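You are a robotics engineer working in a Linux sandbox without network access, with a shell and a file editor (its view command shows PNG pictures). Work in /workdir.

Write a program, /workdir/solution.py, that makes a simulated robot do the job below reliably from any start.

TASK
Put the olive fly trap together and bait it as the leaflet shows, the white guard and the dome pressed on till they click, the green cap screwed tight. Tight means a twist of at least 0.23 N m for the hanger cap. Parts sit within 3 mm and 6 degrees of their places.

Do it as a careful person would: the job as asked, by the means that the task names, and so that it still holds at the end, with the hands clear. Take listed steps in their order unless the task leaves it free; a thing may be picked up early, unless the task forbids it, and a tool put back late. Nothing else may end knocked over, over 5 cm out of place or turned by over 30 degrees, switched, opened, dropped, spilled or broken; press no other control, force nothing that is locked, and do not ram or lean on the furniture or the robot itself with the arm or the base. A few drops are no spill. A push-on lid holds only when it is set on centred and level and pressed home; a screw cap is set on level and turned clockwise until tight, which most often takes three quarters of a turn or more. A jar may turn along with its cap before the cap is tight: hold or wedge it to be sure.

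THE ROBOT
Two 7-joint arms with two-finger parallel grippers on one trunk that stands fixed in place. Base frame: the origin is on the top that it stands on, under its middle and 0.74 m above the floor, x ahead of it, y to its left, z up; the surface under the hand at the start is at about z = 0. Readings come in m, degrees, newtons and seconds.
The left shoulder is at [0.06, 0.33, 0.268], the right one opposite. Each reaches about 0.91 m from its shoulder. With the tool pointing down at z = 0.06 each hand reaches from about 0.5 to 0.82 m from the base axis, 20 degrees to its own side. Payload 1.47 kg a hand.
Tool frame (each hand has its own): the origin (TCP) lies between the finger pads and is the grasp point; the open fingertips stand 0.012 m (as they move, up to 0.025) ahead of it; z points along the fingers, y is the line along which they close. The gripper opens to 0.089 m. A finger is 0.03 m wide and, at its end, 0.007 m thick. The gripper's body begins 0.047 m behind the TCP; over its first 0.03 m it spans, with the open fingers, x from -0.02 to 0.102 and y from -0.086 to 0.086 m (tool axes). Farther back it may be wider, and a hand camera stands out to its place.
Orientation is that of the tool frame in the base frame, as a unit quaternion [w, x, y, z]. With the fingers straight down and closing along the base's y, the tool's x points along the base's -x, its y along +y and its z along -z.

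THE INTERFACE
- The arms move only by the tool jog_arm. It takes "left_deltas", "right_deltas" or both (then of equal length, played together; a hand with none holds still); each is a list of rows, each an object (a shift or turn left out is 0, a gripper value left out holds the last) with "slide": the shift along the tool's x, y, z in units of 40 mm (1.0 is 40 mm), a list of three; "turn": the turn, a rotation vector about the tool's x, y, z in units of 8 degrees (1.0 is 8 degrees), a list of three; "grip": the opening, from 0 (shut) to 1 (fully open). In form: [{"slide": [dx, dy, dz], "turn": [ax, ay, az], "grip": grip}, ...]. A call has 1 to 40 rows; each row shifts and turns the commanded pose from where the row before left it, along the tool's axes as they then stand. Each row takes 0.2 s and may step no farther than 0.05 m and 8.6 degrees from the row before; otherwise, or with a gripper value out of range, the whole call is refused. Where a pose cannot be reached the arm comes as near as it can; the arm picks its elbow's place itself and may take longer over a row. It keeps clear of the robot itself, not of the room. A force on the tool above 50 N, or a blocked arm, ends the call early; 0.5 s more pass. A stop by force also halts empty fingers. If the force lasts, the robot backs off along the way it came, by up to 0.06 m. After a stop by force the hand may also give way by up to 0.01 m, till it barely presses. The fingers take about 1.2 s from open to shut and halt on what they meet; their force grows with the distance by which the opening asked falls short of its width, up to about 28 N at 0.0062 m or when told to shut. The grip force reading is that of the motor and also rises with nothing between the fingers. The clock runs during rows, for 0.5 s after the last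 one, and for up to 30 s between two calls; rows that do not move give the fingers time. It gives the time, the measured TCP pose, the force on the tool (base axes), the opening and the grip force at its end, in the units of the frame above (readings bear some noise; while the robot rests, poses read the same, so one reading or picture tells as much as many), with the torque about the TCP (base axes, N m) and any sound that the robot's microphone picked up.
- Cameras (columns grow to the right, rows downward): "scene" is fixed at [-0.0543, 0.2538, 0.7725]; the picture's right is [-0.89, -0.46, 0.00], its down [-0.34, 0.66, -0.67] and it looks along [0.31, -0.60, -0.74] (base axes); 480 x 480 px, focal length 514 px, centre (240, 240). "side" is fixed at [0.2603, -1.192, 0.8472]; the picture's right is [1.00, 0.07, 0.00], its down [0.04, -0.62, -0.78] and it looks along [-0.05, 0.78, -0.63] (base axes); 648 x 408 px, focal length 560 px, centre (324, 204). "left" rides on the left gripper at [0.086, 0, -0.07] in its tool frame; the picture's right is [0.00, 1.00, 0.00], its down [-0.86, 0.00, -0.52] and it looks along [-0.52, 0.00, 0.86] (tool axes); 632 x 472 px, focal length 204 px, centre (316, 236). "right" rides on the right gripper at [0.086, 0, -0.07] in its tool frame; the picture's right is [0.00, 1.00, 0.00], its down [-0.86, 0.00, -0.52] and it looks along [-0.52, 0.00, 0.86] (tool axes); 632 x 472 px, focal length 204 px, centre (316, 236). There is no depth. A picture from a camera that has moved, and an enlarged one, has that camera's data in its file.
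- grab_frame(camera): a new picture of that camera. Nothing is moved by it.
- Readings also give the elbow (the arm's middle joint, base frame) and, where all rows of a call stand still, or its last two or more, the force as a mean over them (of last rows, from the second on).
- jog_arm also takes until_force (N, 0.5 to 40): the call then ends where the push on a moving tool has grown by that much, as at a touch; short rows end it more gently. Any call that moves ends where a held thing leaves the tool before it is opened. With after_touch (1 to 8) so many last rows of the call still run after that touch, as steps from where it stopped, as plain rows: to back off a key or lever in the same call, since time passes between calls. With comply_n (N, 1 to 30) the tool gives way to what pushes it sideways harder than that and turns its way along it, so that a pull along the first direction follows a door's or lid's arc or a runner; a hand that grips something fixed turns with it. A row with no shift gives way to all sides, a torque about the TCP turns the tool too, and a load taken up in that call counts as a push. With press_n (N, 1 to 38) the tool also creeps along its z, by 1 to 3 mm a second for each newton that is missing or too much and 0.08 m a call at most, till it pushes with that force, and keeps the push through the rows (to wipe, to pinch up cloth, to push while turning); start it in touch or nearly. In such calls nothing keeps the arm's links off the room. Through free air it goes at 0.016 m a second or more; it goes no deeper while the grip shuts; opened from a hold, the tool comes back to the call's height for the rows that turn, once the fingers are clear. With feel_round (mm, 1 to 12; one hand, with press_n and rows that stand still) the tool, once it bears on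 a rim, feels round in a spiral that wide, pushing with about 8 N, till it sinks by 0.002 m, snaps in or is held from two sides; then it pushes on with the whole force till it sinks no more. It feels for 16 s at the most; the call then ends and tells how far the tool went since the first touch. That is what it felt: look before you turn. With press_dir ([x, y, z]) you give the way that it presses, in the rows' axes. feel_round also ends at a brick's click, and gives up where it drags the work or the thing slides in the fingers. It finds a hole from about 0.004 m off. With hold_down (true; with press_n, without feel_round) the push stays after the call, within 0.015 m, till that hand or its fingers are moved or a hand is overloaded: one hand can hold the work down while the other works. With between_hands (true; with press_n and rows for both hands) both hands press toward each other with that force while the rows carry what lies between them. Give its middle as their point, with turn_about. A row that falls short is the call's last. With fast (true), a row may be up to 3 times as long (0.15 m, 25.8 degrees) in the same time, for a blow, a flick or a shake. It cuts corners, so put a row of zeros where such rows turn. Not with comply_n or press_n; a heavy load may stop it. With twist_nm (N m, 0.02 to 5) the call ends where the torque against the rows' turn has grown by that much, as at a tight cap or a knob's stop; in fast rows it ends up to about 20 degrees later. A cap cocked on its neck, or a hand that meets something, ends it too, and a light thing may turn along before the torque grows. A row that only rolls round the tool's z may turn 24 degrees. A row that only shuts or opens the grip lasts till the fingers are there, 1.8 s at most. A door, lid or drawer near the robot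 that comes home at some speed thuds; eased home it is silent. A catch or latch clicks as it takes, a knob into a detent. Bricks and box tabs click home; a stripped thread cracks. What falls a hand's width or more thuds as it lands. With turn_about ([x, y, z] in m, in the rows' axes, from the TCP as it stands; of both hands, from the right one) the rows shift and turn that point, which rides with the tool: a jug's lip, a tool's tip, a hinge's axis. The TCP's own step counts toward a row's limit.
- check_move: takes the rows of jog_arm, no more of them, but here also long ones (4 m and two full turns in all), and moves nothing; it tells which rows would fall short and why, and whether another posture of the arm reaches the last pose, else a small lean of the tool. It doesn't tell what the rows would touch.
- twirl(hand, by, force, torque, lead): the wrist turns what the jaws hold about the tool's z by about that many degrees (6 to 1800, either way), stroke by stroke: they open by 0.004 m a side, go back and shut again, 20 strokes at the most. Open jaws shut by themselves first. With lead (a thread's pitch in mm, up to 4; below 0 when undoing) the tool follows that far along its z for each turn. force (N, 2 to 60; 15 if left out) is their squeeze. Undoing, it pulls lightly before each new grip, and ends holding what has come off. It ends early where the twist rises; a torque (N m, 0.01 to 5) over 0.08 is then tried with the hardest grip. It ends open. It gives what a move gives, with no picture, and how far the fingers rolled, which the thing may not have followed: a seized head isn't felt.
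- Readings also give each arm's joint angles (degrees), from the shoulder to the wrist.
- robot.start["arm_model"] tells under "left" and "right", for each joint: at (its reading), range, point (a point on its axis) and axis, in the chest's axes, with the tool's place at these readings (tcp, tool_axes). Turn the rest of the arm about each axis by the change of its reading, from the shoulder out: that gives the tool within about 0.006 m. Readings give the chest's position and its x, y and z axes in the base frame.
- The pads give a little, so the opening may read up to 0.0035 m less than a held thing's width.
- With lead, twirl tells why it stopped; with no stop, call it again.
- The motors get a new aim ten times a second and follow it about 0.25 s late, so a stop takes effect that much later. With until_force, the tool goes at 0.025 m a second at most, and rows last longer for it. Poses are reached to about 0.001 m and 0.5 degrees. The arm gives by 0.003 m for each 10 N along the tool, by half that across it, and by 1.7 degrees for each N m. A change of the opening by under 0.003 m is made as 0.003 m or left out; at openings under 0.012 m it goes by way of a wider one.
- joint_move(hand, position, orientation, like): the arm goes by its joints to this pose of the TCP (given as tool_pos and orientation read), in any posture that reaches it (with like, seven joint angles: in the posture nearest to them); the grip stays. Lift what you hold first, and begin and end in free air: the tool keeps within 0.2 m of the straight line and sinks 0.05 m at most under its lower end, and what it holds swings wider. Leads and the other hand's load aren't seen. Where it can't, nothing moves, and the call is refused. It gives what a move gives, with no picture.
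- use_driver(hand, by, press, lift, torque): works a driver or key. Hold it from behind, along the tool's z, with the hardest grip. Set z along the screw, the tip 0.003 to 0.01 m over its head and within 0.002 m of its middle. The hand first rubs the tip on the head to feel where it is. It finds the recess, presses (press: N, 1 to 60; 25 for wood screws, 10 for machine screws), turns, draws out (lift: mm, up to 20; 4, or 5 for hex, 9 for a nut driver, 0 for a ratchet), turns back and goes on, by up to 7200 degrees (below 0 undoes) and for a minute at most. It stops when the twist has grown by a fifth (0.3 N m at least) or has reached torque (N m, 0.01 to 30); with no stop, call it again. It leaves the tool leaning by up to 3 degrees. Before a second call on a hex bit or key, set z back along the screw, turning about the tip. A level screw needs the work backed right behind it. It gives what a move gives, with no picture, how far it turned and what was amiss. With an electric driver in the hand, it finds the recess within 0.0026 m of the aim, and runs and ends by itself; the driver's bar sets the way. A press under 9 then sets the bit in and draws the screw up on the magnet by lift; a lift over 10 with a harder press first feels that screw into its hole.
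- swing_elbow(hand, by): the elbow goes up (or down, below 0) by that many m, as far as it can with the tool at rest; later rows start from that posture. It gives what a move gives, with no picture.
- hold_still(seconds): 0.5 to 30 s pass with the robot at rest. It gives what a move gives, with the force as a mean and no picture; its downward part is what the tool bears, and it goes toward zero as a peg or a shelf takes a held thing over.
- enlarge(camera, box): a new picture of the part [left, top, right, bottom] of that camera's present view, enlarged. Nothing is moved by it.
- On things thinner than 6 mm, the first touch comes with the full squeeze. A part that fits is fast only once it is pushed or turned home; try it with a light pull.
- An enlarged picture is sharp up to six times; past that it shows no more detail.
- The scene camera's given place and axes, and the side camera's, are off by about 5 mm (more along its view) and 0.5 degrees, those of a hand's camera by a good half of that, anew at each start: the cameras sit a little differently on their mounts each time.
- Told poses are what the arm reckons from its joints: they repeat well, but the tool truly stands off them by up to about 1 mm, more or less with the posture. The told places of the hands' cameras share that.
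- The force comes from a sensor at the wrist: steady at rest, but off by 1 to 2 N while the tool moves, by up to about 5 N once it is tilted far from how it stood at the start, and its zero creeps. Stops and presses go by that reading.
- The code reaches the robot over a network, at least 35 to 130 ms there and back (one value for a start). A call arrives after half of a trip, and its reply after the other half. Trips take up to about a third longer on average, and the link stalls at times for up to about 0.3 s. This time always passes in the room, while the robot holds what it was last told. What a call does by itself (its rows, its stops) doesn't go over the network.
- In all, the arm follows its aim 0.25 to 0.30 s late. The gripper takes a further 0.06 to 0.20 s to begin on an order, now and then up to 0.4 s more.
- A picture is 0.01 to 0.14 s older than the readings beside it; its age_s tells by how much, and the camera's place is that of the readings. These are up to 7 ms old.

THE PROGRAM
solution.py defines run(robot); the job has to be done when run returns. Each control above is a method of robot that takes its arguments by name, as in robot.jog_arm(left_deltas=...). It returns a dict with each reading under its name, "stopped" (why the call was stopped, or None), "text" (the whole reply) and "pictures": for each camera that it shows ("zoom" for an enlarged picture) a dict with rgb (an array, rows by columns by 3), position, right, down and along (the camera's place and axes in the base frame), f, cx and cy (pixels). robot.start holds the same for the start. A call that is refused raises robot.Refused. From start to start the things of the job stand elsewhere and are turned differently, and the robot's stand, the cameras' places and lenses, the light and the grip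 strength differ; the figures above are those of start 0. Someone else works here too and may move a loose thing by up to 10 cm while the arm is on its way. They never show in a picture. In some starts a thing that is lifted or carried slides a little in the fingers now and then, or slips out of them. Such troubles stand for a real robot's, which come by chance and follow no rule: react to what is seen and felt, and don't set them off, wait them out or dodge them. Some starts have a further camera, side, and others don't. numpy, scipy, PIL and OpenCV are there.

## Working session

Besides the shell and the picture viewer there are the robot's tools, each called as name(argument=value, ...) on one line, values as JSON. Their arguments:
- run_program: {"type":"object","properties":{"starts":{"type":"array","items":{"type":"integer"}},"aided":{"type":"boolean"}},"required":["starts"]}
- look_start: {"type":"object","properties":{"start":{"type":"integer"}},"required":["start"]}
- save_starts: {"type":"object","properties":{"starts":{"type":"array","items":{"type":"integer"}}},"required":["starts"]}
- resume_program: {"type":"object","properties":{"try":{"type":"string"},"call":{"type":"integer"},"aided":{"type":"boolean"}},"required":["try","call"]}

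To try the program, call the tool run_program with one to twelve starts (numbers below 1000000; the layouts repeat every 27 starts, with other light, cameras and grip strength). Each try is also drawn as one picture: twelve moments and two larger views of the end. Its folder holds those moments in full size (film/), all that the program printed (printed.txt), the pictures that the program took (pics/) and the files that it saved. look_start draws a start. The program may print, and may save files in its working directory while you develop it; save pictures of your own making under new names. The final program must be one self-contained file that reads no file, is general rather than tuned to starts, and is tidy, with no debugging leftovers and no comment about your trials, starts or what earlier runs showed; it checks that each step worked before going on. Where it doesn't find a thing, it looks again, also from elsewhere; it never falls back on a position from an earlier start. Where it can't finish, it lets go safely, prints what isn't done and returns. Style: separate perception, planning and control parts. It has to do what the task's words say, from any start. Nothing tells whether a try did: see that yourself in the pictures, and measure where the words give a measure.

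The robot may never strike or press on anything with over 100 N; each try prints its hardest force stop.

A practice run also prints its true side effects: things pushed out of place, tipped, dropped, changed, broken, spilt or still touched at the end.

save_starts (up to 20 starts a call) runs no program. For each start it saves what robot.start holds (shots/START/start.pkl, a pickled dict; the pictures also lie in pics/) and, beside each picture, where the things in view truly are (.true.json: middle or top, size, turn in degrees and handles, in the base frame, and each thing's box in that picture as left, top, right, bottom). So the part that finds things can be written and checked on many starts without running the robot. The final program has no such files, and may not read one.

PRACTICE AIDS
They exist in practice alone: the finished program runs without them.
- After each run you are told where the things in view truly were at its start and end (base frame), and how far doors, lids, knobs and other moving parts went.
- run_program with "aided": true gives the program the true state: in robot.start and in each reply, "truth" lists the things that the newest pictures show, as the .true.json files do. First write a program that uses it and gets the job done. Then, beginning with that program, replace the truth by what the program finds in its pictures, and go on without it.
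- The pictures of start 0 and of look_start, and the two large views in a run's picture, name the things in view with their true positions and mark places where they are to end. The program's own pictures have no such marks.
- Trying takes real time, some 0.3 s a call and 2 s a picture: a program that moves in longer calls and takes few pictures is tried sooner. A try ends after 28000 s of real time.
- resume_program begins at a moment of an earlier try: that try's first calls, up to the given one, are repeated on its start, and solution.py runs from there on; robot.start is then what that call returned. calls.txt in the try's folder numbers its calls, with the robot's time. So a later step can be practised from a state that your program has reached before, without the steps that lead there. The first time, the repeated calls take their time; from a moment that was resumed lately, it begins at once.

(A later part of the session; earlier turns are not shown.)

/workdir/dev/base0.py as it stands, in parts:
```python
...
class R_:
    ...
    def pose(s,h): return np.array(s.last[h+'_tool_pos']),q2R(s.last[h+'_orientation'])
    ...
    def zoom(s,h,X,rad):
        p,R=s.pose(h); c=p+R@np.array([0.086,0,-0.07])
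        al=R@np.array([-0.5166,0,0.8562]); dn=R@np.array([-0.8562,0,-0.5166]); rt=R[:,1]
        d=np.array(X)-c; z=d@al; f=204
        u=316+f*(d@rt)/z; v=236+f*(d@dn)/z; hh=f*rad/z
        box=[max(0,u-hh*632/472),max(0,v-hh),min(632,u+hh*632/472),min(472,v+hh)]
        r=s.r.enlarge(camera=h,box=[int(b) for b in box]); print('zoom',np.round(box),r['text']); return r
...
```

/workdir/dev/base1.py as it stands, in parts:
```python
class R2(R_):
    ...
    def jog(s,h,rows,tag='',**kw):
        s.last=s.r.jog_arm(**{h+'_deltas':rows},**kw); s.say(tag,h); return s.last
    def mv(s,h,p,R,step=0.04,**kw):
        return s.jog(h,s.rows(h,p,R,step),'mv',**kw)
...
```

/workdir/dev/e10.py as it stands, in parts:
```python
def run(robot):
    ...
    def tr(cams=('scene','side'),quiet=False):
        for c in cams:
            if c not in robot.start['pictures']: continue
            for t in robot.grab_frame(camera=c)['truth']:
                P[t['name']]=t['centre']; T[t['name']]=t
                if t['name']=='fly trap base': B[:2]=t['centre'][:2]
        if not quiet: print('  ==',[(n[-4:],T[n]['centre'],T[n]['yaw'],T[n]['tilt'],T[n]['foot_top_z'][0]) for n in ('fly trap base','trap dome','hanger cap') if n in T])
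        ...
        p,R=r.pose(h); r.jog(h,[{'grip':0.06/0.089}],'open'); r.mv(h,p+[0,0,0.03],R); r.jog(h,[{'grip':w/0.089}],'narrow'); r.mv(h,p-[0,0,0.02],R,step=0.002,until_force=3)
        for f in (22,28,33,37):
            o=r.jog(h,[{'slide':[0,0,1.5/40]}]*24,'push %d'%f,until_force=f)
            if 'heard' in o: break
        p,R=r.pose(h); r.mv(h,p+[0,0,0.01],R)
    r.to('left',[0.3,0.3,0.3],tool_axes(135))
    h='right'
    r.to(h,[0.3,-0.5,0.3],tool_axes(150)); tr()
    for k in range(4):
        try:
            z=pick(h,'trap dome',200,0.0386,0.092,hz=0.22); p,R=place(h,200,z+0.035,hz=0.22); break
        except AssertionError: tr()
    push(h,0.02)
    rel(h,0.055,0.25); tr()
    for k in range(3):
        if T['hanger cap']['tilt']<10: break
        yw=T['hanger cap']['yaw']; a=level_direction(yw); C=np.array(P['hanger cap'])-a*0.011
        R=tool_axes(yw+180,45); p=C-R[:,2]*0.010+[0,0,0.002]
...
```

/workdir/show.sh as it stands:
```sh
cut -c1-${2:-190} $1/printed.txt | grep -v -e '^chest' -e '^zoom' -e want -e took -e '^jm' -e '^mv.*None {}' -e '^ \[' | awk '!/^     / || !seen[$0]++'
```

```bash
cd /workdir; ./show.sh runs/017_start27 200 | sed -n '12,200p' | cut -c1-175| sed -e "s/'base', //; s/'dome', //; s/' cap', //" ; echo; ./show.sh runs/017_start54 170 | sed -n 12,26p
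```

```text
open [0.2752, -0.1567, 0.1727] F [-0.2, -0.2, -0.3] T [0.03, -0.03, 0.0] w 0.0547 0.0 q7 17.6 None {}
  == [([0.278, -0.155, 0.021], -170.0, 0, 0.0), ([0.278, -0.155, 0.084], 179.0, 0, 0.03), ([0.251, -0.485, 0.025], 8.0, 90, 0.0)]
  == [([0.278, -0.155, 0.021], -170.0, 0, 0.0), ([0.278, -0.155, 0.084], 179.0, 0, 0.03), ([0.251, -0.485, 0.025], 8.0, 90, 0.0)]
shut [0.2471, -0.4856, 0.0342] F [-0.6, -1.1, 0.5] T [0.12, -0.09, -0.1] w 0.0504 27.4 q7 -13.1 None {}
mv [0.3607, -0.44, 0.0289] F [0.0, 0.2, 0.4] T [0.0, 0.02, -0.01] w 0.0504 27.8 q7 -163.3 stopped in row 13 (right hand): the force on the tool changed by as mu {}
open [0.3607, -0.4401, 0.0288] F [-0.1, 0.2, 0.2] T [-0.03, 0.02, -0.03] w 0.0704 0.0 q7 -163.3 None {}
  == [([0.278, -0.155, 0.021], -170.0, 0, 0.0), ([0.278, -0.155, 0.084], 179.0, 0, 0.03), ([0.369, -0.439, 0.033], -173.0, 0, 0.0)]
  == [([0.278, -0.155, 0.021], -170.0, 0, 0.0), ([0.278, -0.155, 0.084], 179.0, 0, 0.03), ([0.369, -0.439, 0.033], -173.0, 0, 0.0)]
shut [0.3688, -0.4389, 0.0432] F [-0.2, -0.5, 0.2] T [0.07, -0.05, 0.01] w 0.0499 27.4 q7 -90.0 None {}
  == [([0.278, -0.155, 0.021], -170.0, 0, 0.0), ([0.278, -0.155, 0.084], 179.0, 0, 0.03), ([0.278, -0.155, 0.26], -113.0, 0, 0.227)]
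mv [0.2777, -0.1548, 0.1751] F [0.1, -0.6, 0.8] T [0.06, 0.03, 0.01] w 0.0499 27.0 q7 -91.1 stopped in row 21 (right hand): the force on the tool changed by as mu {}
expected z 0.1677579831865465
  == [([0.278, -0.155, 0.021], -170.0, 0, 0.0), ([0.278, -0.155, 0.084], 179.0, 0, 0.03), ([0.278, -0.155, 0.165], -113.0, 0, 0.132)]
turn [0.2785, -0.1541, 0.1749] F [1.0, -1.0, 5.5] T [-0.04, 0.06, 0.04] w 0.0499 27.6 q7 -69.8 None {}
  == [([0.279, -0.154, 0.021], -174.0, 0, 0.0), ([0.279, -0.154, 0.084], 175.0, 0, 0.03), ([0.279, -0.154, 0.164], -137.0, 0, 0.132)]
turn [0.2785, -0.1541, 0.1747] F [1.4, -0.8, 5.3] T [-0.06, 0.08, 0.04] w 0.0499 27.4 q7 -48.5 None {}
  == [([0.279, -0.154, 0.021], -174.0, 0, 0.0), ([0.279, -0.154, 0.084], 175.0, 0, 0.03), ([0.279, -0.154, 0.164], -161.0, 0, 0.131)]
turn [0.2785, -0.1542, 0.1745] F [1.0, -1.1, 5.3] T [-0.02, 0.03, 0.05] w 0.0499 27.5 q7 -27.4 None {}
  == [([0.279, -0.154, 0.021], -174.0, 0, 0.0), ([0.279, -0.154, 0.084], 175.0, 0, 0.03), ([0.279, -0.154, 0.164], 175.0, 0, 0.131)]
turn [0.2786, -0.1539, 0.1741] F [0.2, -0.7, 5.2] T [-0.1, -0.16, 0.04] w 0.0499 27.0 q7 -6.2 None {}
  == [([0.279, -0.154, 0.021], -174.0, 0, 0.0), ([0.279, -0.154, 0.084], 175.0, 0, 0.03), ([0.279, -0.154, 0.164], 151.0, 0, 0.131)]
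turn [0.2786, -0.1539, 0.1739] F [0.2, -0.8, 5.1] T [-0.13, -0.14, 0.05] w 0.0499 27.5 q7 15.0 None {}
  == [([0.279, -0.154, 0.021], -174.0, 0, 0.0), ([0.279, -0.154, 0.084], 175.0, 0, 0.03), ([0.279, -0.154, 0.164], 127.0, 0, 0.131)]
turn [0.2786, -0.1539, 0.1737] F [1.2, -1.3, 5.5] T [-0.07, 0.07, 0.04] w 0.0499 27.2 q7 35.9 None {}
  == [([0.279, -0.154, 0.021], -174.0, 0, 0.0), ([0.279, -0.154, 0.084], 175.0, 0, 0.03), ([0.279, -0.154, 0.163], 103.0, 0, 0.131)]
turn [0.2785, -0.1538, 0.1736] F [0.9, -0.8, 5.2] T [-0.07, 0.06, 0.05] w 0.0499 27.3 q7 56.7 None {}
  == [([0.279, -0.154, 0.021], -174.0, 0, 0.0), ([0.279, -0.154, 0.084], 175.0, 0, 0.03), ([0.278, -0.154, 0.163], 79.0, 0, 0.13)]
turn [0.2785, -0.154, 0.1734] F [-0.2, -0.4, 5.6] T [-0.04, 0.12, 0.04] w 0.0499 27.6 q7 77.2 None {}
  == [([0.279, -0.154, 0.021], -174.0, 0, 0.0), ([0.279, -0.154, 0.084], 175.0, 0, 0.03), ([0.279, -0.154, 0.163], 55.0, 0, 0.13)]
rest [0.2784, -0.154, 0.1734] F [0.6, -0.6, 6.0] T [-0.08, 0.1, 0.03] w 0.0499 27.1 q7 77.2 None {}
open [0.2784, -0.1541, 0.1734] F [-0.3, -0.3, -0.1] T [0.04, -0.05, 0.01] w 0.0605 0.0 q7 77.2 None {}
back [0.2776, -0.1547, 0.1703] F [-0.1, -0.4, 0.0] T [0.06, -0.02, 0.01] w 0.0605 0.0 q7 -90.0 None {}
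shut [0.2786, -0.1542, 0.1738] F [-0.2, -0.5, 0.3] T [0.06, -0.03, 0.0] w 0.0504 27.6 q7 -89.8 None {}
turn [0.2793, -0.1534, 0.1735] F [0.2, -0.7, 5.5] T [-0.04, 0.1, 0.04] w 0.0504 27.6 q7 -68.6 None {}
  == [([0.279, -0.153, 0.021], -176.0, 0, 0.0), ([0.279, -0.153, 0.084], 173.0, 0, 0.03), ([0.279, -0.153, 0.163], 31.0, 0, 0.13)]
turn [0.2791, -0.1534, 0.1733] F [0.7, -0.6, 5.4] T [-0.02, 0.11, 0.04] w 0.0504 27.1 q7 -47.4 None {}
  == [([0.279, -0.153, 0.021], -176.0, 0, 0.0), ([0.279, -0.153, 0.084], 173.0, 0, 0.03), ([0.279, -0.153, 0.163], 7.0, 0, 0.13)]
turn [0.279, -0.1534, 0.1731] F [0.7, -0.7, 5.6] T [-0.02, 0.06, 0.04] w 0.0504 27.5 q7 -26.3 None {}
  == [([0.279, -0.153, 0.021], -176.0, 0, 0.0), ([0.279, -0.153, 0.084], 173.0, 0, 0.03), ([0.279, -0.153, 0.162], -17.0, 0, 0.13)]
turn [0.2791, -0.1534, 0.1729] F [0.3, -0.1, 5.0] T [-0.07, 0.02, 0.04] w 0.0504 27.2 q7 -5.2 None {}
  == [([0.28, -0.153, 0.021], -177.0, 0, 0.0), ([0.28, -0.153, 0.084], 172.0, 0, 0.03), ([0.28, -0.153, 0.162], -41.0, 0, 0.13)]
turn [0.2792, -0.1531, 0.1727] F [0.0, -1.2, 5.2] T [-0.13, -0.19, 0.04] w 0.0504 27.7 q7 16.2 None {}
  == [([0.28, -0.153, 0.021], -177.0, 0, 0.0), ([0.28, -0.153, 0.084], 172.0, 0, 0.03), ([0.28, -0.153, 0.162], -66.0, 0, 0.129)]
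turn [0.2798, -0.1532, 0.1725] F [0.8, -1.3, 5.4] T [-0.09, -0.11, 0.03] w 0.0504 27.3 q7 37.1 None {}
  == [([0.28, -0.153, 0.021], -178.0, 0, 0.0), ([0.28, -0.153, 0.084], 171.0, 0, 0.03), ([0.28, -0.153, 0.162], -89.0, 0, 0.129)]
turn [0.2798, -0.1532, 0.1723] F [0.5, -1.1, 5.4] T [-0.07, 0.08, 0.03] w 0.0504 27.5 q7 57.8 None {}
  == [([0.28, -0.153, 0.021], -178.0, 0, 0.0), ([0.28, -0.153, 0.084], 171.0, 0, 0.03), ([0.28, -0.153, 0.162], -113.0, 0, 0.129)]
turn [0.2799, -0.1532, 0.1721] F [0.9, -0.2, 5.4] T [-0.08, 0.1, 0.04] w 0.0504 27.6 q7 78.8 None {}
  == [([0.28, -0.153, 0.021], -178.0, 0, 0.0), ([0.28, -0.153, 0.084], 171.0, 0, 0.03), ([0.28, -0.153, 0.161], -138.0, 0, 0.129)]
rest [0.2799, -0.1532, 0.1721] F [0.8, -0.2, 5.7] T [-0.09, 0.11, 0.03] w 0.0504 27.4 q7 78.8 None {}
open [0.2798, -0.1533, 0.1721] F [-0.2, -0.1, 0.2] T [0.01, -0.03, 0.0] w 0.06 0.1 q7 78.9 None {}
back [0.2784, -0.1541, 0.1689] F [-0.1, -0.4, -0.1] T [0.05, -0.01, 0.0] w 0.06 0.0 q7 -89.1 None {}
shut [0.2798, -0.1535, 0.1724] F [-0.2, -0.5, 0.1] T [0.06, -0.02, -0.01] w 0.0504 26.8 q7 -89.1 None {}
turn [0.2807, -0.1524, 0.1722] F [0.5, -0.9, 5.5] T [-0.04, 0.07, 0.02] w 0.0504 27.2 q7 -67.7 None {}
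  == [([0.281, -0.152, 0.021], 179.0, 0, 0.0), ([0.281, -0.152, 0.084], 168.0, 0, 0.03), ([0.281, -0.152, 0.161], -162.0, 0, 0.129)]
turn [0.2808, -0.1525, 0.172] F [0.8, -0.8, 5.4] T [-0.03, 0.06, 0.04] w 0.0504 26.8 q7 -46.4 None {}
  == [([0.281, -0.152, 0.021], 179.0, 0, 0.0), ([0.281, -0.152, 0.084], 168.0, 0, 0.03), ([0.281, -0.152, 0.161], 174.0, 0, 0.128)]
turn [0.2808, -0.1525, 0.1718] F [0.8, -0.7, 5.4] T [-0.01, 0.09, 0.04] w 0.0504 26.7 q7 -25.5 None {}
  == [([0.281, -0.152, 0.021], 179.0, 0, 0.0), ([0.281, -0.152, 0.084], 168.0, 0, 0.03), ([0.281, -0.152, 0.161], 151.0, 0, 0.128)]
turn [0.2806, -0.1523, 0.1716] F [0.3, -0.4, 5.2] T [-0.08, -0.15, 0.03] w 0.0504 27.0 q7 -4.3 None {}
  == [([0.281, -0.152, 0.021], 178.0, 0, 0.0), ([0.281, -0.152, 0.084], 167.0, 0, 0.03), ([0.281, -0.152, 0.161], 127.0, 0, 0.128)]
turn [0.2806, -0.1521, 0.1714] F [0.4, -0.4, 4.9] T [-0.1, -0.16, 0.03] w 0.0504 27.1 q7 17.0 None {}
  == [([0.281, -0.152, 0.021], 178.0, 0, 0.0), ([0.281, -0.152, 0.084], 167.0, 0, 0.03), ([0.281, -0.152, 0.16], 103.0, 0, 0.128)]
turn [0.2805, -0.1521, 0.1712] F [0.4, -1.2, 5.7] T [-0.05, 0.04, 0.04] w 0.0504 27.2 q7 38.2 None {}
  == [([0.281, -0.152, 0.021], 178.0, 0, 0.0), ([0.281, -0.152, 0.084], 167.0, 0, 0.03), ([0.281, -0.152, 0.16], 78.0, 0, 0.128)]
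turn [0.2807, -0.1522, 0.171] F [0.7, -1.2, 6.0] T [-0.02, 0.01, 0.03] w 0.0504 27.1 q7 59.2 None {}
  == [([0.281, -0.152, 0.021], 178.0, 0, 0.0), ([0.281, -0.152, 0.084], 167.0, 0, 0.03), ([0.281, -0.152, 0.16], 54.0, 0, 0.127)]
turn [0.2806, -0.1522, 0.1708] F [1.3, -0.1, 5.6] T [-0.04, 0.1, 0.03] w 0.0504 27.3 q7 80.0 None {}
  == [([0.281, -0.152, 0.021], 178.0, 0, 0.0), ([0.281, -0.152, 0.084], 167.0, 0, 0.03), ([0.281, -0.152, 0.16], 30.0, 0, 0.127)]
rest [0.2806, -0.1523, 0.1708] F [1.0, 0.1, 5.5] T [-0.06, 0.06, 0.03] w 0.0504 27.1 q7 80.0 None {}
open [0.2803, -0.1524, 0.1708] F [-0.4, -0.3, -0.1] T [0.04, -0.06, 0.0] w 0.0605 0.1 q7 80.0 None {}
back [0.2796, -0.1531, 0.1674] F [-0.4, -0.3, -0.1] T [0.04, -0.06, -0.01] w 0.0605 0.1 q7 -88.8 None {}
shut [0.2809, -0.1525, 0.1716] F [-0.4, -0.6, 0.2] T [0.08, -0.05, 0.0] w 0.0499 27.2 q7 -88.6 None {}
turn [0.2818, -0.1518, 0.1713] F [0.2, -1.0, 5.4] T [0.0, 0.07, 0.03] w 0.0499 26.8 q7 -67.2 None {}
  == [([0.282, -0.151, 0.021], 175.0, 0, 0.0), ([0.282, -0.151, 0.084], 164.0, 0, 0.03), ([0.282, -0.151, 0.16], 6.0, 0, 0.127)]
turn [0.2816, -0.1518, 0.1711] F [-1.1, -0.7, 7.5] T [0.0, 0.04, 0.04] w 0.0499 27.8 q7 -45.8 None {}
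  == [([0.282, -0.151, 0.021], 175.0, 0, 0.0), ([0.282, -0.151, 0.084], 164.0, 0, 0.03), ([0.282, -0.151, 0.159], -18.0, 0, 0.127)]
turn [0.2822, -0.1518, 0.1709] F [0.0, -0.4, 5.2] T [-0.05, -0.17, 0.03] w 0.0499 27.6 q7 -24.8 None {}
  == [([0.283, -0.151, 0.021], 174.0, 0, 0.0), ([0.283, -0.151, 0.084], 163.0, 0, 0.03), ([0.283, -0.151, 0.159], -42.0, 0, 0.127)]
turn [0.2819, -0.1518, 0.1708] F [-0.1, -0.8, 5.0] T [-0.08, -0.14, 0.03] w 0.0499 27.8 q7 -3.3 None {}
  == [([0.283, -0.151, 0.021], 174.0, 0, 0.0), ([0.283, -0.151, 0.084], 163.0, 0, 0.03), ([0.283, -0.151, 0.159], -66.0, 0, 0.126)]
turn [0.282, -0.1515, 0.1706] F [0.4, 0.1, 4.9] T [-0.13, -0.15, 0.03] w 0.0499 27.4 q7 17.7 None {}
  == [([0.283, -0.151, 0.021], 174.0, 0, 0.0), ([0.283, -0.151, 0.084], 163.0, 0, 0.03), ([0.283, -0.151, 0.159], -89.0, 0, 0.126)]
turn [0.2828, -0.1523, 0.1703] F [1.3, -1.0, 5.1] T [-0.34, -0.09, 0.11] w 0.0499 26.9 q7 38.8 None {}
  == [([0.284, -0.152, 0.021], 167.0, 0, 0.0), ([0.284, -0.152, 0.084], 156.0, 0, 0.03), ([0.283, -0.152, 0.159], -114.0, 0, 0.126)]
turn [0.2817, -0.1522, 0.1703] F [0.5, -1.4, 5.9] T [-0.22, 0.16, 0.1] w 0.0499 27.5 q7 59.6 None {}
  == [([0.282, -0.153, 0.021], 149.0, 0, 0.0), ([0.282, -0.153, 0.084], 138.0, 0, 0.03), ([0.282, -0.153, 0.159], -137.0, 0, 0.126)]
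turn [0.2817, -0.1522, 0.1701] F [-0.2, -1.4, 6.5] T [-0.22, 0.14, 0.11] w 0.0499 27.4 q7 80.5 None {}
  == [([0.282, -0.153, 0.021], 130.0, 0, 0.0), ([0.282, -0.153, 0.084], 119.0, 0, 0.03), ([0.282, -0.153, 0.159], -162.0, 0, 0.126)]
rest [0.2816, -0.1522, 0.1701] F [0.0, -1.5, 6.1] T [-0.15, 0.19, 0.1] w 0.0499 27.7 q7 80.5 None {}
open [0.2815, -0.1523, 0.1701] F [-0.2, -0.6, 0.1] T [0.1, -0.04, 0.0] w 0.06 0.1 q7 80.5 None {}
back [0.2805, -0.1525, 0.1665] F [-0.3, -0.5, -0.2] T [0.07, -0.03, 0.0] w 0.06 0.1 q7 -88.2 None {}
shut [0.2823, -0.1523, 0.1709] F [-0.2, -0.6, -0.1] T [0.05, -0.02, 0.01] w 0.0499 27.3 q7 -88.4 None {}

open [0.2769, -0.1542, 0.1737] F [0.0, -0.3, 0.0] T [0.04, 0.0, -0.01] w 0.0548 0.1 q7 17.9 None {}
  == [('base', [0.276, -0.155, 0.021], -170.0, 0, 0.0), ('dome', [0.276, -0.155, 0.084], 179.0, 0, 0.03), (' cap', [0.251, -0.485, 0.025], 8.0, 90, 0.0)]
  == [('base', [0.276, -0.155, 0.021], -170.0, 0, 0.0), ('dome', [0.276, -0.155, 0.084], 179.0, 0, 0.03), (' cap', [0.277, -0.532, 0.025], -9.0, 90, -0.01)]
  == [('base', [0.276, -0.155, 0.021], -170.0, 0, 0.0), ('dome', [0.276, -0.155, 0.084], 179.0, 0, 0.03), (' cap', [0.277, -0.532, 0.025], -9.0, 90, -0.01)]
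shut [0.273, -0.5313, 0.0346] F [0.1, 0.0, 0.2] T [0.02, 0.01, -0.01] w 0.064 27.3 q7 -11.8 None {}
mv [0.3602, -0.4402, 0.025] F [0.2, 0.1, 0.8] T [0.0, 0.04, 0.03] w 0.064 27.3 q7 -163.5 stopped in row 15 (right hand): the force on the tool changed by as mu {}
open [0.3602, -0.4402, 0.0249] F [0.3, -0.3, 0.3] T [0.03, 0.06, 0.03] w 0.07 0.1 q7 -163.5 None {}
  == [('base', [0.276, -0.155, 0.021], -170.0, 0, 0.0), ('dome', [0.276, -0.155, 0.084], 179.0, 0, 0.03), (' cap', [0.353, -0.441, 0.025], 8.0, 90, -0.006)]
  == [('base', [0.276, -0.155, 0.021], -170.0, 0, 0.0), ('dome', [0.276, -0.155, 0.084], 179.0, 0, 0.03), (' cap', [0.353, -0.441, 0.025], 8.0, 90, -0.006)]
shut [0.3485, -0.4412, 0.0341] F [-0.1, 0.0, 0.0] T [0.0, 0.03, 0.0] w 0.064 27.3 q7 -10.8 None {}
mv [0.3601, -0.4405, 0.0248] F [0.2, -0.3, 0.6] T [0.03, 0.03, 0.03] w 0.064 27.3 q7 -164.1 stopped in row 14 (right hand): the force on the tool changed by as mu {}
open [0.3611, -0.4398, 0.0249] F [0.1, -0.4, 0.5] T [0.02, 0.05, 0.04] w 0.07 0.1 q7 -164.2 None {}
  == [('base', [0.276, -0.155, 0.021], -170.0, 0, 0.0), ('dome', [0.276, -0.155, 0.084], 179.0, 0, 0.03), (' cap', [0.365, -0.439, 0.025], -171.0, 90, -0.005)]
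Traceback (most recent call last):
```

```bash
cd /workdir; python - <<'EOF'
s=open('dev/e10.py').read()
i=s.index("    for k in range(4):\n        for i in range(8):")
s=s[:i]+'''    def regrip(back,dz=0):
        p,R=r.pose(h)
        r.jog(h,[{'grip':0.06/0.089}],'open')
        r.jog(h,[{'turn':[0,0,-3]}]*back,'back')
        r.mv(h,p+[0,0,dz],r.pose(h)[1])
        r.jog(h,[{'grip':0}],'shut')
    for k in range(5):
        o=r.jog(h,[{'turn':[0,0,2]}]*12,'turn',press_n=8,twist_nm=0.08); tr(('scene',))
        regrip(8 if not o['stopped'] else 4)
        if o['stopped']: break
    for f in (12,16,20,25):
        r.jog(h,[{}]*8,'press',press_n=f)
        for i in range(3):
            o=r.jog(h,[{'turn':[0,0,0.5]}]*3+[{}]*2,'turn %d'%f,press_n=f); tr(('scene',))
        regrip(2)
    p,R=r.pose(h)
    r.jog(h,[{'grip':0.056/0.089}],'open'); r.mv(h,[p[0],p[1],0.135],R,step=0.002,until_force=4); r.zoom(h,r.pose(h)[0],0.06); robot.enlarge(camera='scene',box=[100,150,300,350]); r.jog(h,[{'grip':0}],'shut')
    for f in (25,32):
        r.jog(h,[{}]*8,'press',press_n=f)
        for i in range(4):
            o=r.jog(h,[{'turn':[0,0,0.5]}]*3+[{}]*2,'turn %d'%f,press_n=f); tr(('scene',))
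    r.jog(h,[{'grip':0.06/0.089}],'open'); r.mv(h,p+[0,0,0.1],r.pose(h)[1])
'''
open('dev/e11.py','w').write(s)
EOF
cat src/a_geometry.py dev/base0.py dev/base1.py dev/e11.py > solution.py; python -c "import solution"
```

```text
(no output)
```

run_program(starts=[27,108,135], aided=true)

```text
start 27: the program ran to its end; ended at 197 s after 152 calls; force stops 0; side effects: none; picture: runs/018_start27/film.png
truly, at the start (base frame, m): fly trap base middle [0.275, -0.156, 0.021], turned -170.0 degrees; bait tablet middle [0.201, -0.392, 0.01], turned 172.0 degrees; bait tablet middle [0.157, -0.182, 0.01], turned -30.0 degrees; lure cage middle [0.411, -0.122, 0.024], turned -59.0 degrees; scent lure middle [0.354, -0.051, 0.026], turned 86.0 degrees; bee guard middle [0.274, -0.001, 0.007], turned -111.0 degrees; trap dome middle [0.332, -0.349, 0.054], turned 179.0 degrees; hanger cap middle [0.251, -0.485, 0.025], turned 8.0 degrees; fly trap leaflet middle [0.577, -0.208, 0.133], turned -88.0 degrees; left harvest box middle [0.59, 0.24, 0.038], turned -92.0 degrees; right harvest box middle [0.59, -0.64, 0.038], turned -88.0 degrees
truly, at the end (base frame, m): fly trap base middle [0.305, -0.134, 0.021], turned -39.0 degrees; bait tablet middle [0.201, -0.392, 0.01], turned 172.0 degrees; bait tablet middle [0.157, -0.182, 0.01], turned -30.0 degrees; lure cage middle [0.411, -0.122, 0.024], turned -59.0 degrees; scent lure middle [0.354, -0.051, 0.026], turned 86.0 degrees; bee guard middle [0.274, -0.001, 0.007], turned -111.0 degrees; trap dome middle [0.305, -0.134, 0.084], turned -49.0 degrees; hanger cap middle [0.305, -0.134, 0.159], turned 18.0 degrees; fly trap leaflet middle [0.577, -0.208, 0.133], turned -88.0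 degrees; left harvest box middle [0.59, 0.24, 0.038], turned -92.0 degrees
7 -86.1 None {}
press [0.2989, -0.1378, 0.1437] F [-4.8, -3.9, 23.6] T [-0.12, 0.29, 0.01] w 0.0499 27.6 q7 -86.2 None {}
turn 25 [0.3007, -0.1371, 0.1432] F [-0.7, -2.2, 25.0] T [-0.1, 0.22, 0.37] w 0.0499 27.5 q7 -76.1 None {}
  == [('base', [0.299, -0.134, 0.021], 43.0, 0, 0.0), ('dome', [0.299, -0.134, 0.084], 33.0, 0, 0.03), (' cap', [0.299, -0.134, 0.158], 100.0, 0, 0.126)]
turn 25 [0.3008, -0.1372, 0.143] F [0.9, -2.3, 24.9] T [-0.35, 0.26, 0.36] w 0.0499 27.8 q7 -65.0 None {}
  == [('base', [0.3, -0.133, 0.021], 31.0, 0, 0.0), ('dome', [0.3, -0.133, 0.084], 21.0, 0, 0.03), (' cap', [0.3, -0.134, 0.158], 88.0, 0, 0.126)]
turn 25 [0.3007, -0.1372, 0.1428] F [1.0, -2.5, 24.9] T [-0.35, 0.26, 0.33] w 0.0499 27.6 q7 -54.2 None {}
  == [('base', [0.301, -0.134, 0.021], 20.0, 0, 0.0), ('dome', [0.301, -0.134, 0.084], 9.0, 0, 0.03), (' cap', [0.301, -0.134, 0.158], 76.0, 0, 0.126)]
turn 25 [0.301, -0.137, 0.1427] F [2.0, -2.9, 24.4] T [-0.11, 0.25, 0.35] w 0.0499 27.1 q7 -43.1 None {}
  == [('base', [0.302, -0.133, 0.021], 8.0, 0, 0.0), ('dome', [0.302, -0.133, 0.084], -2.0, 0, 0.03), (' cap', [0.302, -0.133, 0.158], 65.0, 0, 0.126)]
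press [0.3011, -0.1369, 0.1427] F [-3.3, -4.6, 32.0] T [-0.13, 0.29, 0.31] w 0.0499 27.5 q7 -43.2 None {}
turn 32 [0.3023, -0.1358, 0.1429] F [1.1, -3.3, 32.1] T [-0.17, 0.35, 0.48] w 0.0499 26.7 q7 -32.1 None {}
  == [('base', [0.304, -0.132, 0.021], -4.0, 0, 0.0), ('dome', [0.304, -0.132, 0.084], -14.0, 0, 0.03), (' cap', [0.304, -0.132, 0.158], 53.0, 0, 0.126)]
turn 32 [0.3021, -0.1363, 0.1428] F [0.1, -1.3, 30.4] T [-0.4, 0.42, 0.4] w 0.0499 27.5 q7 -21.0 None {}
  == [('base', [0.304, -0.133, 0.021], -15.0, 0, 0.0), ('dome', [0.304, -0.133, 0.084], -26.0, 0, 0.03), (' cap', [0.304, -0.133, 0.158], 41.0, 0, 0.126)]
turn 32 [0.3025, -0.1359, 0.1428] F [0.4, -3.4, 32.4] T [-0.18, 0.36, 0.48] w 0.0499 27.3 q7 -10.0 None {}
  == [('base', [0.305, -0.133, 0.021], -27.0, 0, 0.0), ('dome', [0.305, -0.133, 0.084], -37.0, 0, 0.03), (' cap', [0.305, -0.134, 0.158], 30.0, 0, 0.126)]
turn 32 [0.3024, -0.1358, 0.1428] F [1.8, -3.3, 31.8] T [-0.37, 0.42, 0.45] w 0.0499 27.0 q7 1.0 None {}
  == [('base', [0.305, -0.134, 0.021], -39.0, 0, 0.0), ('dome', [0.305, -0.134, 0.084], -49.0, 0, 0.03), (' cap', [0.305, -0.134, 0.158], 18.0, 0, 0.126)]
open [0.3027, -0.1355, 0.1435] F [0.3, 0.1, 2.4] T [0.04, -0.03, 0.0] w 0.0595 0.0 q7 0.9 None {}
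mv [0.2894, -0.1452, 0.2438] F [-0.4, -0.8, -0.1] T [0.11, -0.06, -0.01] w 0.0595 0.0 q7 0.8 None {}

start 108: the program ran to its end; ended at 201 s after 152 calls; force stops 0; side effects: none; picture: runs/018_start108/film.png
truly, at the start (base frame, m): fly trap base middle [0.275, -0.156, 0.021], turned -170.0 degrees; bait tablet middle [0.201, -0.392, 0.01], turned 172.0 degrees; bait tablet middle [0.157, -0.182, 0.01], turned -30.0 degrees; lure cage middle [0.411, -0.122, 0.024], turned -59.0 degrees; scent lure middle [0.354, -0.051, 0.026], turned 86.0 degrees; bee guard middle [0.274, -0.001, 0.007], turned -111.0 degrees; trap dome middle [0.332, -0.349, 0.054], turned 179.0 degrees; hanger cap middle [0.251, -0.485, 0.025], turned 8.0 degrees; fly trap leaflet middle [0.577, -0.208, 0.133], turned -88.0 degrees; left harvest box middle [0.59, 0.24, 0.038], turned -92.0 degrees; right harvest box middle [0.59, -0.64, 0.038], turned -88.0 degrees
truly, at the end (base frame, m): fly trap base middle [0.304, -0.134, 0.021], turned -37.0 degrees; bait tablet middle [0.201, -0.392, 0.01], turned 172.0 degrees; bait tablet middle [0.157, -0.182, 0.01], turned -30.0 degrees; lure cage middle [0.411, -0.122, 0.024], turned -59.0 degrees; scent lure middle [0.354, -0.051, 0.026], turned 86.0 degrees; bee guard middle [0.274, -0.001, 0.007], turned -111.0 degrees; trap dome middle [0.304, -0.134, 0.084], turned -45.0 degrees; hanger cap middle [0.304, -0.134, 0.159], turned 26.0 degrees; fly trap leaflet middle [0.577, -0.208, 0.133], turned -88.0 degrees; left harvest box middle [0.59, 0.24, 0.038], turned -92.0 degrees
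26.9 q7 -87.1 None {}
press [0.2987, -0.1371, 0.144] F [-3.9, -5.3, 24.7] T [-0.26, 0.33, 0.02] w 0.0502 27.5 q7 -87.1 None {}
turn 25 [0.3012, -0.1354, 0.1437] F [0.3, 0.1, 23.3] T [-0.24, 0.3, 0.35] w 0.0498 27.5 q7 -76.5 None {}
  == [('base', [0.3, -0.134, 0.021], 46.0, 0, 0.0), ('dome', [0.3, -0.134, 0.084], 38.0, 0, 0.03), (' cap', [0.3, -0.134, 0.158], 109.0, 0, 0.126)]
turn 25 [0.3021, -0.1355, 0.1435] F [0.2, -0.7, 25.2] T [-0.26, 0.34, 0.37] w 0.0498 26.7 q7 -65.8 None {}
  == [('base', [0.302, -0.134, 0.021], 34.0, 0, 0.0), ('dome', [0.302, -0.134, 0.084], 27.0, 0, 0.03), (' cap', [0.301, -0.134, 0.158], 97.0, 0, 0.126)]
turn 25 [0.3018, -0.1362, 0.1435] F [1.2, -2.5, 25.3] T [-0.43, 0.18, 0.36] w 0.0498 27.0 q7 -54.6 None {}
  == [('base', [0.302, -0.134, 0.021], 22.0, 0, 0.0), ('dome', [0.302, -0.134, 0.084], 15.0, 0, 0.03), (' cap', [0.302, -0.134, 0.158], 85.0, 0, 0.126)]
turn 25 [0.3019, -0.1358, 0.1434] F [0.9, -2.4, 25.7] T [-0.42, 0.21, 0.34] w 0.0498 27.5 q7 -43.4 None {}
  == [('base', [0.302, -0.134, 0.021], 10.0, 0, 0.0), ('dome', [0.302, -0.134, 0.084], 3.0, 0, 0.03), (' cap', [0.302, -0.134, 0.158], 73.0, 0, 0.126)]
press [0.3019, -0.1357, 0.1434] F [-1.7, -4.9, 32.7] T [-0.46, 0.26, 0.34] w 0.0498 27.6 q7 -43.4 None {}
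turn 32 [0.3032, -0.1347, 0.1433] F [1.0, -1.5, 32.6] T [-0.52, 0.36, 0.44] w 0.0498 27.6 q7 -32.8 None {}
  == [('base', [0.304, -0.133, 0.021], -1.0, 0, 0.0), ('dome', [0.304, -0.133, 0.084], -9.0, 0, 0.03), (' cap', [0.304, -0.133, 0.158], 62.0, 0, 0.126)]
turn 32 [0.3033, -0.1346, 0.1433] F [2.0, -0.8, 30.2] T [-0.47, 0.32, 0.45] w 0.0498 27.3 q7 -21.7 None {}
  == [('base', [0.304, -0.133, 0.021], -13.0, 0, 0.0), ('dome', [0.304, -0.133, 0.084], -21.0, 0, 0.03), (' cap', [0.304, -0.133, 0.158], 50.0, 0, 0.126)]
turn 32 [0.3034, -0.135, 0.1432] F [1.5, -1.1, 30.4] T [-0.44, 0.34, 0.43] w 0.0498 27.1 q7 -10.4 None {}
  == [('base', [0.305, -0.134, 0.021], -25.0, 0, 0.0), ('dome', [0.305, -0.134, 0.084], -33.0, 0, 0.03), (' cap', [0.305, -0.134, 0.158], 38.0, 0, 0.126)]
turn 32 [0.303, -0.1348, 0.1432] F [1.3, -2.2, 32.6] T [-0.45, 0.37, 0.46] w 0.0498 27.6 q7 0.8 None {}
  == [('base', [0.305, -0.134, 0.021], -37.0, 0, 0.0), ('dome', [0.305, -0.134, 0.084], -45.0, 0, 0.03), (' cap', [0.305, -0.134, 0.158], 26.0, 0, 0.126)]
open [0.3032, -0.1349, 0.1439] F [0.6, 0.9, 2.0] T [-0.09, 0.03, 0.0] w 0.06 0.0 q7 0.8 None {}
mv [0.2908, -0.1448, 0.2444] F [0.4, 0.5, -0.4] T [-0.08, 0.06, -0.01] w 0.06 0.0 q7 0.1 None {}

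start 135: the program ran to its end; ended at 202 s after 153 calls; force stops 0; side effects: none; picture: runs/018_start135/film.png
truly, at the start (base frame, m): fly trap base middle [0.275, -0.156, 0.021], turned -170.0 degrees; bait tablet middle [0.2, -0.392, 0.01], turned 172.0 degrees; bait tablet middle [0.157, -0.182, 0.01], turned -30.0 degrees; lure cage middle [0.411, -0.123, 0.024], turned -59.0 degrees; scent lure middle [0.354, -0.051, 0.026], turned 86.0 degrees; bee guard middle [0.274, -0.001, 0.007], turned -111.0 degrees; trap dome middle [0.332, -0.349, 0.054], turned 179.0 degrees; hanger cap middle [0.251, -0.485, 0.025], turned 7.0 degrees; fly trap leaflet middle [0.577, -0.208, 0.133], turned -88.0 degrees; right harvest box middle [0.59, -0.64, 0.038], turned -88.0 degrees; left harvest box middle [0.59, 0.24, 0.038], turned -92.0 degrees
truly, at the end (base frame, m): fly trap base middle [0.304, -0.134, 0.021], turned -50.0 degrees; bait tablet middle [0.2, -0.392, 0.01], turned 172.0 degrees; bait tablet middle [0.157, -0.182, 0.01], turned -30.0 degrees; lure cage middle [0.411, -0.123, 0.024], turned -59.0 degrees; scent lure middle [0.354, -0.051, 0.026], turned 86.0 degrees; bee guard middle [0.274, -0.001, 0.007], turned -111.0 degrees; trap dome middle [0.304, -0.134, 0.084], turned -61.0 degrees; hanger cap middle [0.304, -0.134, 0.159], turned -14.0 degrees; fly trap leaflet middle [0.577, -0.208, 0.133], turned -88.0 degrees; left harvest box middle [0.59, 0.24, 0.038], turned -92.0 degrees
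0497 27.0 q7 -62.9 None {}
press [0.2994, -0.135, 0.1442] F [-3.6, -2.6, 24.1] T [-0.26, 0.26, 0.01] w 0.0497 27.2 q7 -63.0 None {}
turn 25 [0.3013, -0.134, 0.1439] F [-1.3, -1.0, 26.2] T [-0.27, 0.27, 0.41] w 0.0497 27.0 q7 -53.0 None {}
  == [('base', [0.301, -0.134, 0.021], 33.0, 0, 0.0), ('dome', [0.301, -0.134, 0.084], 21.0, 0, 0.03), (' cap', [0.301, -0.134, 0.158], 68.0, 0, 0.126)]
turn 25 [0.3017, -0.134, 0.1437] F [0.9, -2.4, 23.9] T [-0.21, 0.27, 0.35] w 0.05 27.6 q7 -41.7 None {}
  == [('base', [0.302, -0.134, 0.021], 21.0, 0, 0.0), ('dome', [0.302, -0.134, 0.084], 9.0, 0, 0.03), (' cap', [0.302, -0.134, 0.158], 57.0, 0, 0.126)]
turn 25 [0.3017, -0.1339, 0.1435] F [-0.4, -1.3, 25.9] T [-0.29, 0.35, 0.34] w 0.05 27.3 q7 -30.6 None {}
  == [('base', [0.302, -0.134, 0.021], 9.0, 0, 0.0), ('dome', [0.302, -0.134, 0.084], -2.0, 0, 0.03), (' cap', [0.302, -0.134, 0.158], 45.0, 0, 0.126)]
turn 25 [0.3018, -0.1338, 0.1435] F [0.3, -1.4, 25.5] T [-0.46, 0.18, 0.37] w 0.05 27.0 q7 -19.6 None {}
  == [('base', [0.302, -0.134, 0.021], -3.0, 0, 0.0), ('dome', [0.302, -0.134, 0.084], -14.0, 0, 0.03), (' cap', [0.302, -0.134, 0.158], 33.0, 0, 0.126)]
press [0.3019, -0.1337, 0.1435] F [-2.7, -0.9, 31.6] T [-0.49, 0.24, 0.33] w 0.05 27.4 q7 -19.6 None {}
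turn 32 [0.3035, -0.1326, 0.1433] F [0.7, 0.8, 31.3] T [-0.41, 0.12, 0.49] w 0.05 27.5 q7 -8.8 None {}
  == [('base', [0.304, -0.133, 0.021], -14.0, 0, 0.0), ('dome', [0.304, -0.133, 0.084], -26.0, 0, 0.03), (' cap', [0.303, -0.133, 0.158], 22.0, 0, 0.126)]
turn 32 [0.3039, -0.1327, 0.1432] F [0.4, -0.8, 31.8] T [-0.36, 0.06, 0.48] w 0.05 26.9 q7 2.4 None {}
  == [('base', [0.304, -0.133, 0.021], -26.0, 0, 0.0), ('dome', [0.304, -0.133, 0.084], -37.0, 0, 0.03), (' cap', [0.304, -0.133, 0.158], 10.0, 0, 0.126)]
turn 32 [0.3036, -0.1329, 0.1432] F [-0.3, -2.5, 33.2] T [-0.42, 0.1, 0.57] w 0.05 26.7 q7 13.7 None {}
  == [('base', [0.304, -0.133, 0.021], -38.0, 0, 0.0), ('dome', [0.304, -0.133, 0.084], -49.0, 0, 0.03), (' cap', [0.304, -0.133, 0.158], -2.0, 0, 0.126)]
turn 32 [0.3041, -0.1328, 0.1432] F [2.4, -0.4, 31.3] T [-0.62, 0.06, 0.5] w 0.05 27.0 q7 24.8 None {}
  == [('base', [0.304, -0.133, 0.021], -50.0, 0, 0.0), ('dome', [0.304, -0.133, 0.084], -61.0, 0, 0.03), (' cap', [0.304, -0.133, 0.158], -14.0, 0, 0.126)]
open [0.3045, -0.1328, 0.1439] F [0.5, 1.0, 2.1] T [-0.1, 0.03, 0.0] w 0.0598 0.1 q7 25.0 None {}
mv [0.2907, -0.143, 0.2439] F [-0.2, 0.8, -0.1] T [-0.1, -0.04, 0.01] w 0.0598 0.0 q7 24.2 None {}
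```

```bash
cd /workdir; ./show.sh runs/018_start27 200 | sed -n '22,100p' | cut -c1-150| sed -e "s/'base', //; s/'dome', //; s/' cap', //" | grep -v -e '^open' -e '^back'; ls runs/018_start27/pics | tail -22
```

```text
expected z 0.1677579831865465
  == [([0.279, -0.154, 0.021], -170.0, 0, 0.0), ([0.279, -0.154, 0.084], 180.0, 0, 0.03), ([0.279, -0.154, 0.165], -113.0, 0, 
turn [0.2798, -0.1528, 0.1728] F [-0.2, -1.2, 8.6] T [-0.05, 0.11, 0.04] w 0.0499 27.7 q7 77.4 None {}
  == [([0.28, -0.152, 0.021], -174.0, 0, 0.0), ([0.28, -0.152, 0.084], 176.0, 0, 0.03), ([0.28, -0.153, 0.163], 55.0, 0, 0.13)
shut [0.2797, -0.153, 0.1723] F [0.0, -0.5, 0.2] T [0.06, -0.02, 0.02] w 0.0504 27.3 q7 -89.7 None {}
turn [0.2806, -0.1522, 0.1708] F [1.1, -0.8, 7.7] T [-0.06, 0.21, 0.02] w 0.0504 27.1 q7 78.9 None {}
  == [([0.281, -0.152, 0.021], 179.0, 0, 0.0), ([0.281, -0.152, 0.084], 169.0, 0, 0.03), ([0.281, -0.152, 0.161], -137.0, 0, 0
shut [0.2799, -0.1522, 0.1704] F [0.0, -0.2, 0.1] T [0.02, 0.0, 0.01] w 0.0499 26.2 q7 -89.2 None {}
turn [0.2816, -0.1514, 0.1687] F [-0.1, -1.8, 7.9] T [-0.04, 0.15, 0.04] w 0.0499 27.2 q7 80.0 None {}
  == [([0.281, -0.15, 0.021], 174.0, 0, 0.0), ([0.281, -0.15, 0.084], 163.0, 0, 0.03), ([0.281, -0.15, 0.16], 31.0, 0, 0.127)]
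shut [0.2823, -0.1513, 0.1694] F [-0.9, -1.0, 2.7] T [0.02, 0.02, 0.01] w 0.0499 27.2 q7 -89.0 None {}
turn [0.2833, -0.1508, 0.168] F [0.0, -0.5, 0.8] T [-0.01, 0.03, 0.02] w 0.0499 27.1 q7 41.1 stopped in row 11 (right hand): the torque grew by the am
  == [([0.285, -0.151, 0.021], 169.0, 0, 0.0), ([0.285, -0.151, 0.084], 159.0, 0, 0.03), ([0.285, -0.151, 0.159], -115.0, 0, 0
shut [0.2835, -0.1507, 0.1684] F [-0.1, -0.3, 0.3] T [0.03, -0.01, 0.0] w 0.0504 27.5 q7 -43.0 None {}
press [0.2854, -0.1492, 0.1681] F [-0.4, -2.1, 12.5] T [0.0, 0.14, 0.02] w 0.0504 27.0 q7 -43.0 None {}
turn 12 [0.2856, -0.1491, 0.168] F [-0.3, -0.7, 12.3] T [-0.02, -0.02, 0.14] w 0.0504 27.7 q7 -33.1 None {}
  == [([0.286, -0.149, 0.021], 162.0, 0, 0.0), ([0.286, -0.149, 0.084], 152.0, 0, 0.03), ([0.286, -0.149, 0.159], -127.0, 0, 0
turn 12 [0.2858, -0.149, 0.1678] F [-0.6, -0.9, 12.3] T [0.14, 0.16, 0.19] w 0.0504 27.4 q7 -22.3 None {}
  == [([0.286, -0.149, 0.021], 152.0, 0, 0.0), ([0.286, -0.149, 0.084], 142.0, 0, 0.03), ([0.286, -0.149, 0.159], -138.0, 0, 0
turn 12 [0.2858, -0.1487, 0.1677] F [0.5, -1.9, 12.2] T [0.02, 0.01, 0.14] w 0.0504 27.7 q7 -11.6 None {}
  == [([0.286, -0.149, 0.021], 142.0, 0, 0.0), ([0.286, -0.149, 0.084], 131.0, 0, 0.03), ([0.286, -0.149, 0.159], -150.0, 0, 0
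shut [0.2855, -0.1492, 0.1676] F [-0.5, -1.0, 0.2] T [0.08, -0.02, -0.01] w 0.0504 27.2 q7 -53.9 None {}
press [0.2876, -0.1477, 0.1673] F [-1.0, -2.8, 14.7] T [-0.04, 0.14, 0.03] w 0.0504 27.3 q7 -54.1 None {}
turn 16 [0.2886, -0.147, 0.167] F [-0.2, 0.0, 15.1] T [-0.01, 0.0, 0.19] w 0.0504 27.9 q7 -43.9 None {}
  == [([0.289, -0.147, 0.021], 133.0, 0, 0.0), ([0.289, -0.147, 0.084], 122.0, 0, 0.03), ([0.289, -0.147, 0.159], -161.0, 0, 0
turn 16 [0.2883, -0.1467, 0.1663] F [-0.2, -0.8, 15.5] T [0.06, 0.02, 0.23] w 0.0504 28.0 q7 -32.9 None {}
  == [([0.289, -0.147, 0.021], 123.0, 0, 0.0), ([0.289, -0.147, 0.084], 113.0, 0, 0.03), ([0.289, -0.147, 0.159], -173.0, 0, 0
turn 16 [0.2884, -0.1465, 0.1657] F [-1.5, -1.1, 16.4] T [0.05, 0.13, 0.24] w 0.0504 28.2 q7 -22.2 None {}
  == [([0.289, -0.147, 0.021], 113.0, 0, 0.0), ([0.289, -0.147, 0.084], 103.0, 0, 0.03), ([0.289, -0.146, 0.159], 176.0, 0, 0.
shut [0.2885, -0.1465, 0.1658] F [-0.3, -0.4, 0.1] T [0.06, -0.03, 0.0] w 0.0504 26.9 q7 -64.7 None {}
press [0.2906, -0.1447, 0.1657] F [-2.9, -4.7, 19.9] T [-0.05, 0.23, 0.02] w 0.0504 27.0 q7 -64.7 None {}
turn 20 [0.2919, -0.1434, 0.1644] F [-0.2, -1.6, 19.0] T [0.02, 0.08, 0.25] w 0.0504 27.6 q7 -54.4 None {}
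  == [([0.292, -0.143, 0.021], 104.0, 0, 0.0), ([0.292, -0.143, 0.084], 94.0, 0, 0.03), ([0.292, -0.143, 0.159], 166.0, 0, 0.1
turn 20 [0.2915, -0.1435, 0.1633] F [-0.4, -0.8, 18.7] T [0.01, 0.11, 0.3] w 0.0504 27.4 q7 -43.6 None {}
  == [([0.292, -0.143, 0.021], 99.0, 0, 0.0), ([0.292, -0.143, 0.084], 88.0, 0, 0.03), ([0.292, -0.143, 0.158], 155.0, 0, 0.12
turn 20 [0.2916, -0.1438, 0.1626] F [-0.3, -1.4, 18.9] T [0.08, 0.27, 0.29] w 0.0504 27.0 q7 -33.0 None {}
  == [([0.292, -0.144, 0.021], 88.0, 0, 0.0), ([0.292, -0.144, 0.084], 77.0, 0, 0.03), ([0.292, -0.144, 0.158], 144.0, 0, 0.12
shut [0.291, -0.144, 0.1625] F [-0.3, -0.4, 0.3] T [0.05, -0.04, 0.0] w 0.0504 26.8 q7 -75.7 None {}
press [0.2936, -0.142, 0.1624] F [-4.7, -5.8, 23.9] T [-0.18, 0.3, 0.01] w 0.0504 27.7 q7 -75.7 None {}
turn 25 [0.2955, -0.1402, 0.1623] F [-2.4, -2.8, 25.3] T [-0.02, 0.14, 0.34] w 0.0504 27.3 q7 -65.2 None {}
  == [([0.296, -0.14, 0.021], 77.0, 0, 0.0), ([0.296, -0.14, 0.084], 66.0, 0, 0.03), ([0.296, -0.14, 0.158], 133.0, 0, 0.126)]
turn 25 [0.2957, -0.1399, 0.1622] F [0.1, -1.9, 25.9] T [-0.03, 0.24, 0.34] w 0.0504 27.5 q7 -54.6 None {}
  == [([0.296, -0.14, 0.021], 65.0, 0, 0.0), ([0.296, -0.14, 0.084], 55.0, 0, 0.03), ([0.296, -0.14, 0.158], 122.0, 0, 0.126)]
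turn 25 [0.2953, -0.14, 0.1621] F [-1.2, -1.1, 24.5] T [0.15, 0.37, 0.4] w 0.0504 27.5 q7 -44.0 None {}
  == [([0.296, -0.14, 0.021], 54.0, 0, 0.0), ([0.296, -0.14, 0.084], 43.0, 0, 0.03), ([0.296, -0.14, 0.158], 110.0, 0, 0.126)]
shut [0.2951, -0.1403, 0.1632] F [-0.3, -0.8, 0.0] T [0.1, -0.02, 0.0] w 0.0504 27.6 q7 -86.0 None {}
mv [0.2958, -0.1404, 0.1437] F [-0.7, -0.9, 0.5] T [0.09, -0.04, 0.0] w 0.056 0.0 q7 -86.1 stopped in row 13 (right hand): the force on the tool chang
shut [0.2958, -0.1404, 0.1439] F [0.0, -0.8, 0.2] T [0.11, 0.0, 0.0] w 0.0499 27.0 q7 -86.1 None {}
press [0.2989, -0.1378, 0.1437] F [-4.8, -3.9, 23.6] T [-0.12, 0.29, 0.01] w 0.0499 27.6 q7 -86.2 None {}
turn 25 [0.3007, -0.1371, 0.1432] F [-0.7, -2.2, 25.0] T [-0.1, 0.22, 0.37] w 0.0499 27.5 q7 -76.1 None {}
  == [([0.299, -0.134, 0.021], 43.0, 0, 0.0), ([0.299, -0.134, 0.084], 33.0, 0, 0.03), ([0.299, -0.134, 0.158], 100.0, 0, 0.12
turn 25 [0.3008, -0.1372, 0.143] F [0.9, -2.3, 24.9] T [-0.35, 0.26, 0.36] w 0.0499 27.8 q7 -65.0 None {}
  == [([0.3, -0.133, 0.021], 31.0, 0, 0.0), ([0.3, -0.133, 0.084], 21.0, 0, 0.03), ([0.3, -0.134, 0.158], 88.0, 0, 0.126)]
turn 25 [0.3007, -0.1372, 0.1428] F [1.0, -2.5, 24.9] T [-0.35, 0.26, 0.33] w 0.0499 27.6 q7 -54.2 None {}
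  == [([0.301, -0.134, 0.021], 20.0, 0, 0.0), ([0.301, -0.134, 0.084], 9.0, 0, 0.03), ([0.301, -0.134, 0.158], 76.0, 0, 0.126)
turn 25 [0.301, -0.137, 0.1427] F [2.0, -2.9, 24.4] T [-0.11, 0.25, 0.35] w 0.0499 27.1 q7 -43.1 None {}
  == [([0.302, -0.133, 0.021], 8.0, 0, 0.0), ([0.302, -0.133, 0.084], -2.0, 0, 0.03), ([0.302, -0.133, 0.158], 65.0, 0, 0.126)
press [0.3011, -0.1369, 0.1427] F [-3.3, -4.6, 32.0] T [-0.13, 0.29, 0.31] w 0.0499 27.5 q7 -43.2 None {}
turn 32 [0.3023, -0.1358, 0.1429] F [1.1, -3.3, 32.1] T [-0.17, 0.35, 0.48] w 0.0499 26.7 q7 -32.1 None {}
  == [([0.304, -0.132, 0.021], -4.0, 0, 0.0), ([0.304, -0.132, 0.084], -14.0, 0, 0.03), ([0.304, -0.132, 0.158], 53.0, 0, 0.12
turn 32 [0.3021, -0.1363, 0.1428] F [0.1, -1.3, 30.4] T [-0.4, 0.42, 0.4] w 0.0499 27.5 q7 -21.0 None {}
  == [([0.304, -0.133, 0.021], -15.0, 0, 0.0), ([0.304, -0.133, 0.084], -26.0, 0, 0.03), ([0.304, -0.133, 0.158], 41.0, 0, 0.1
142_scene.json
142_scene.png
150_zoom.json
150_zoom.png
151_zoom.json
151_zoom.png
155_scene.json
155_scene.png
157_scene.json
157_scene.png
159_scene.json
159_scene.png
161_scene.json
161_scene.png
164_scene.json
164_scene.png
166_scene.json
166_scene.png
168_scene.json
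168_scene.png
170_scene.json
170_scene.png
```

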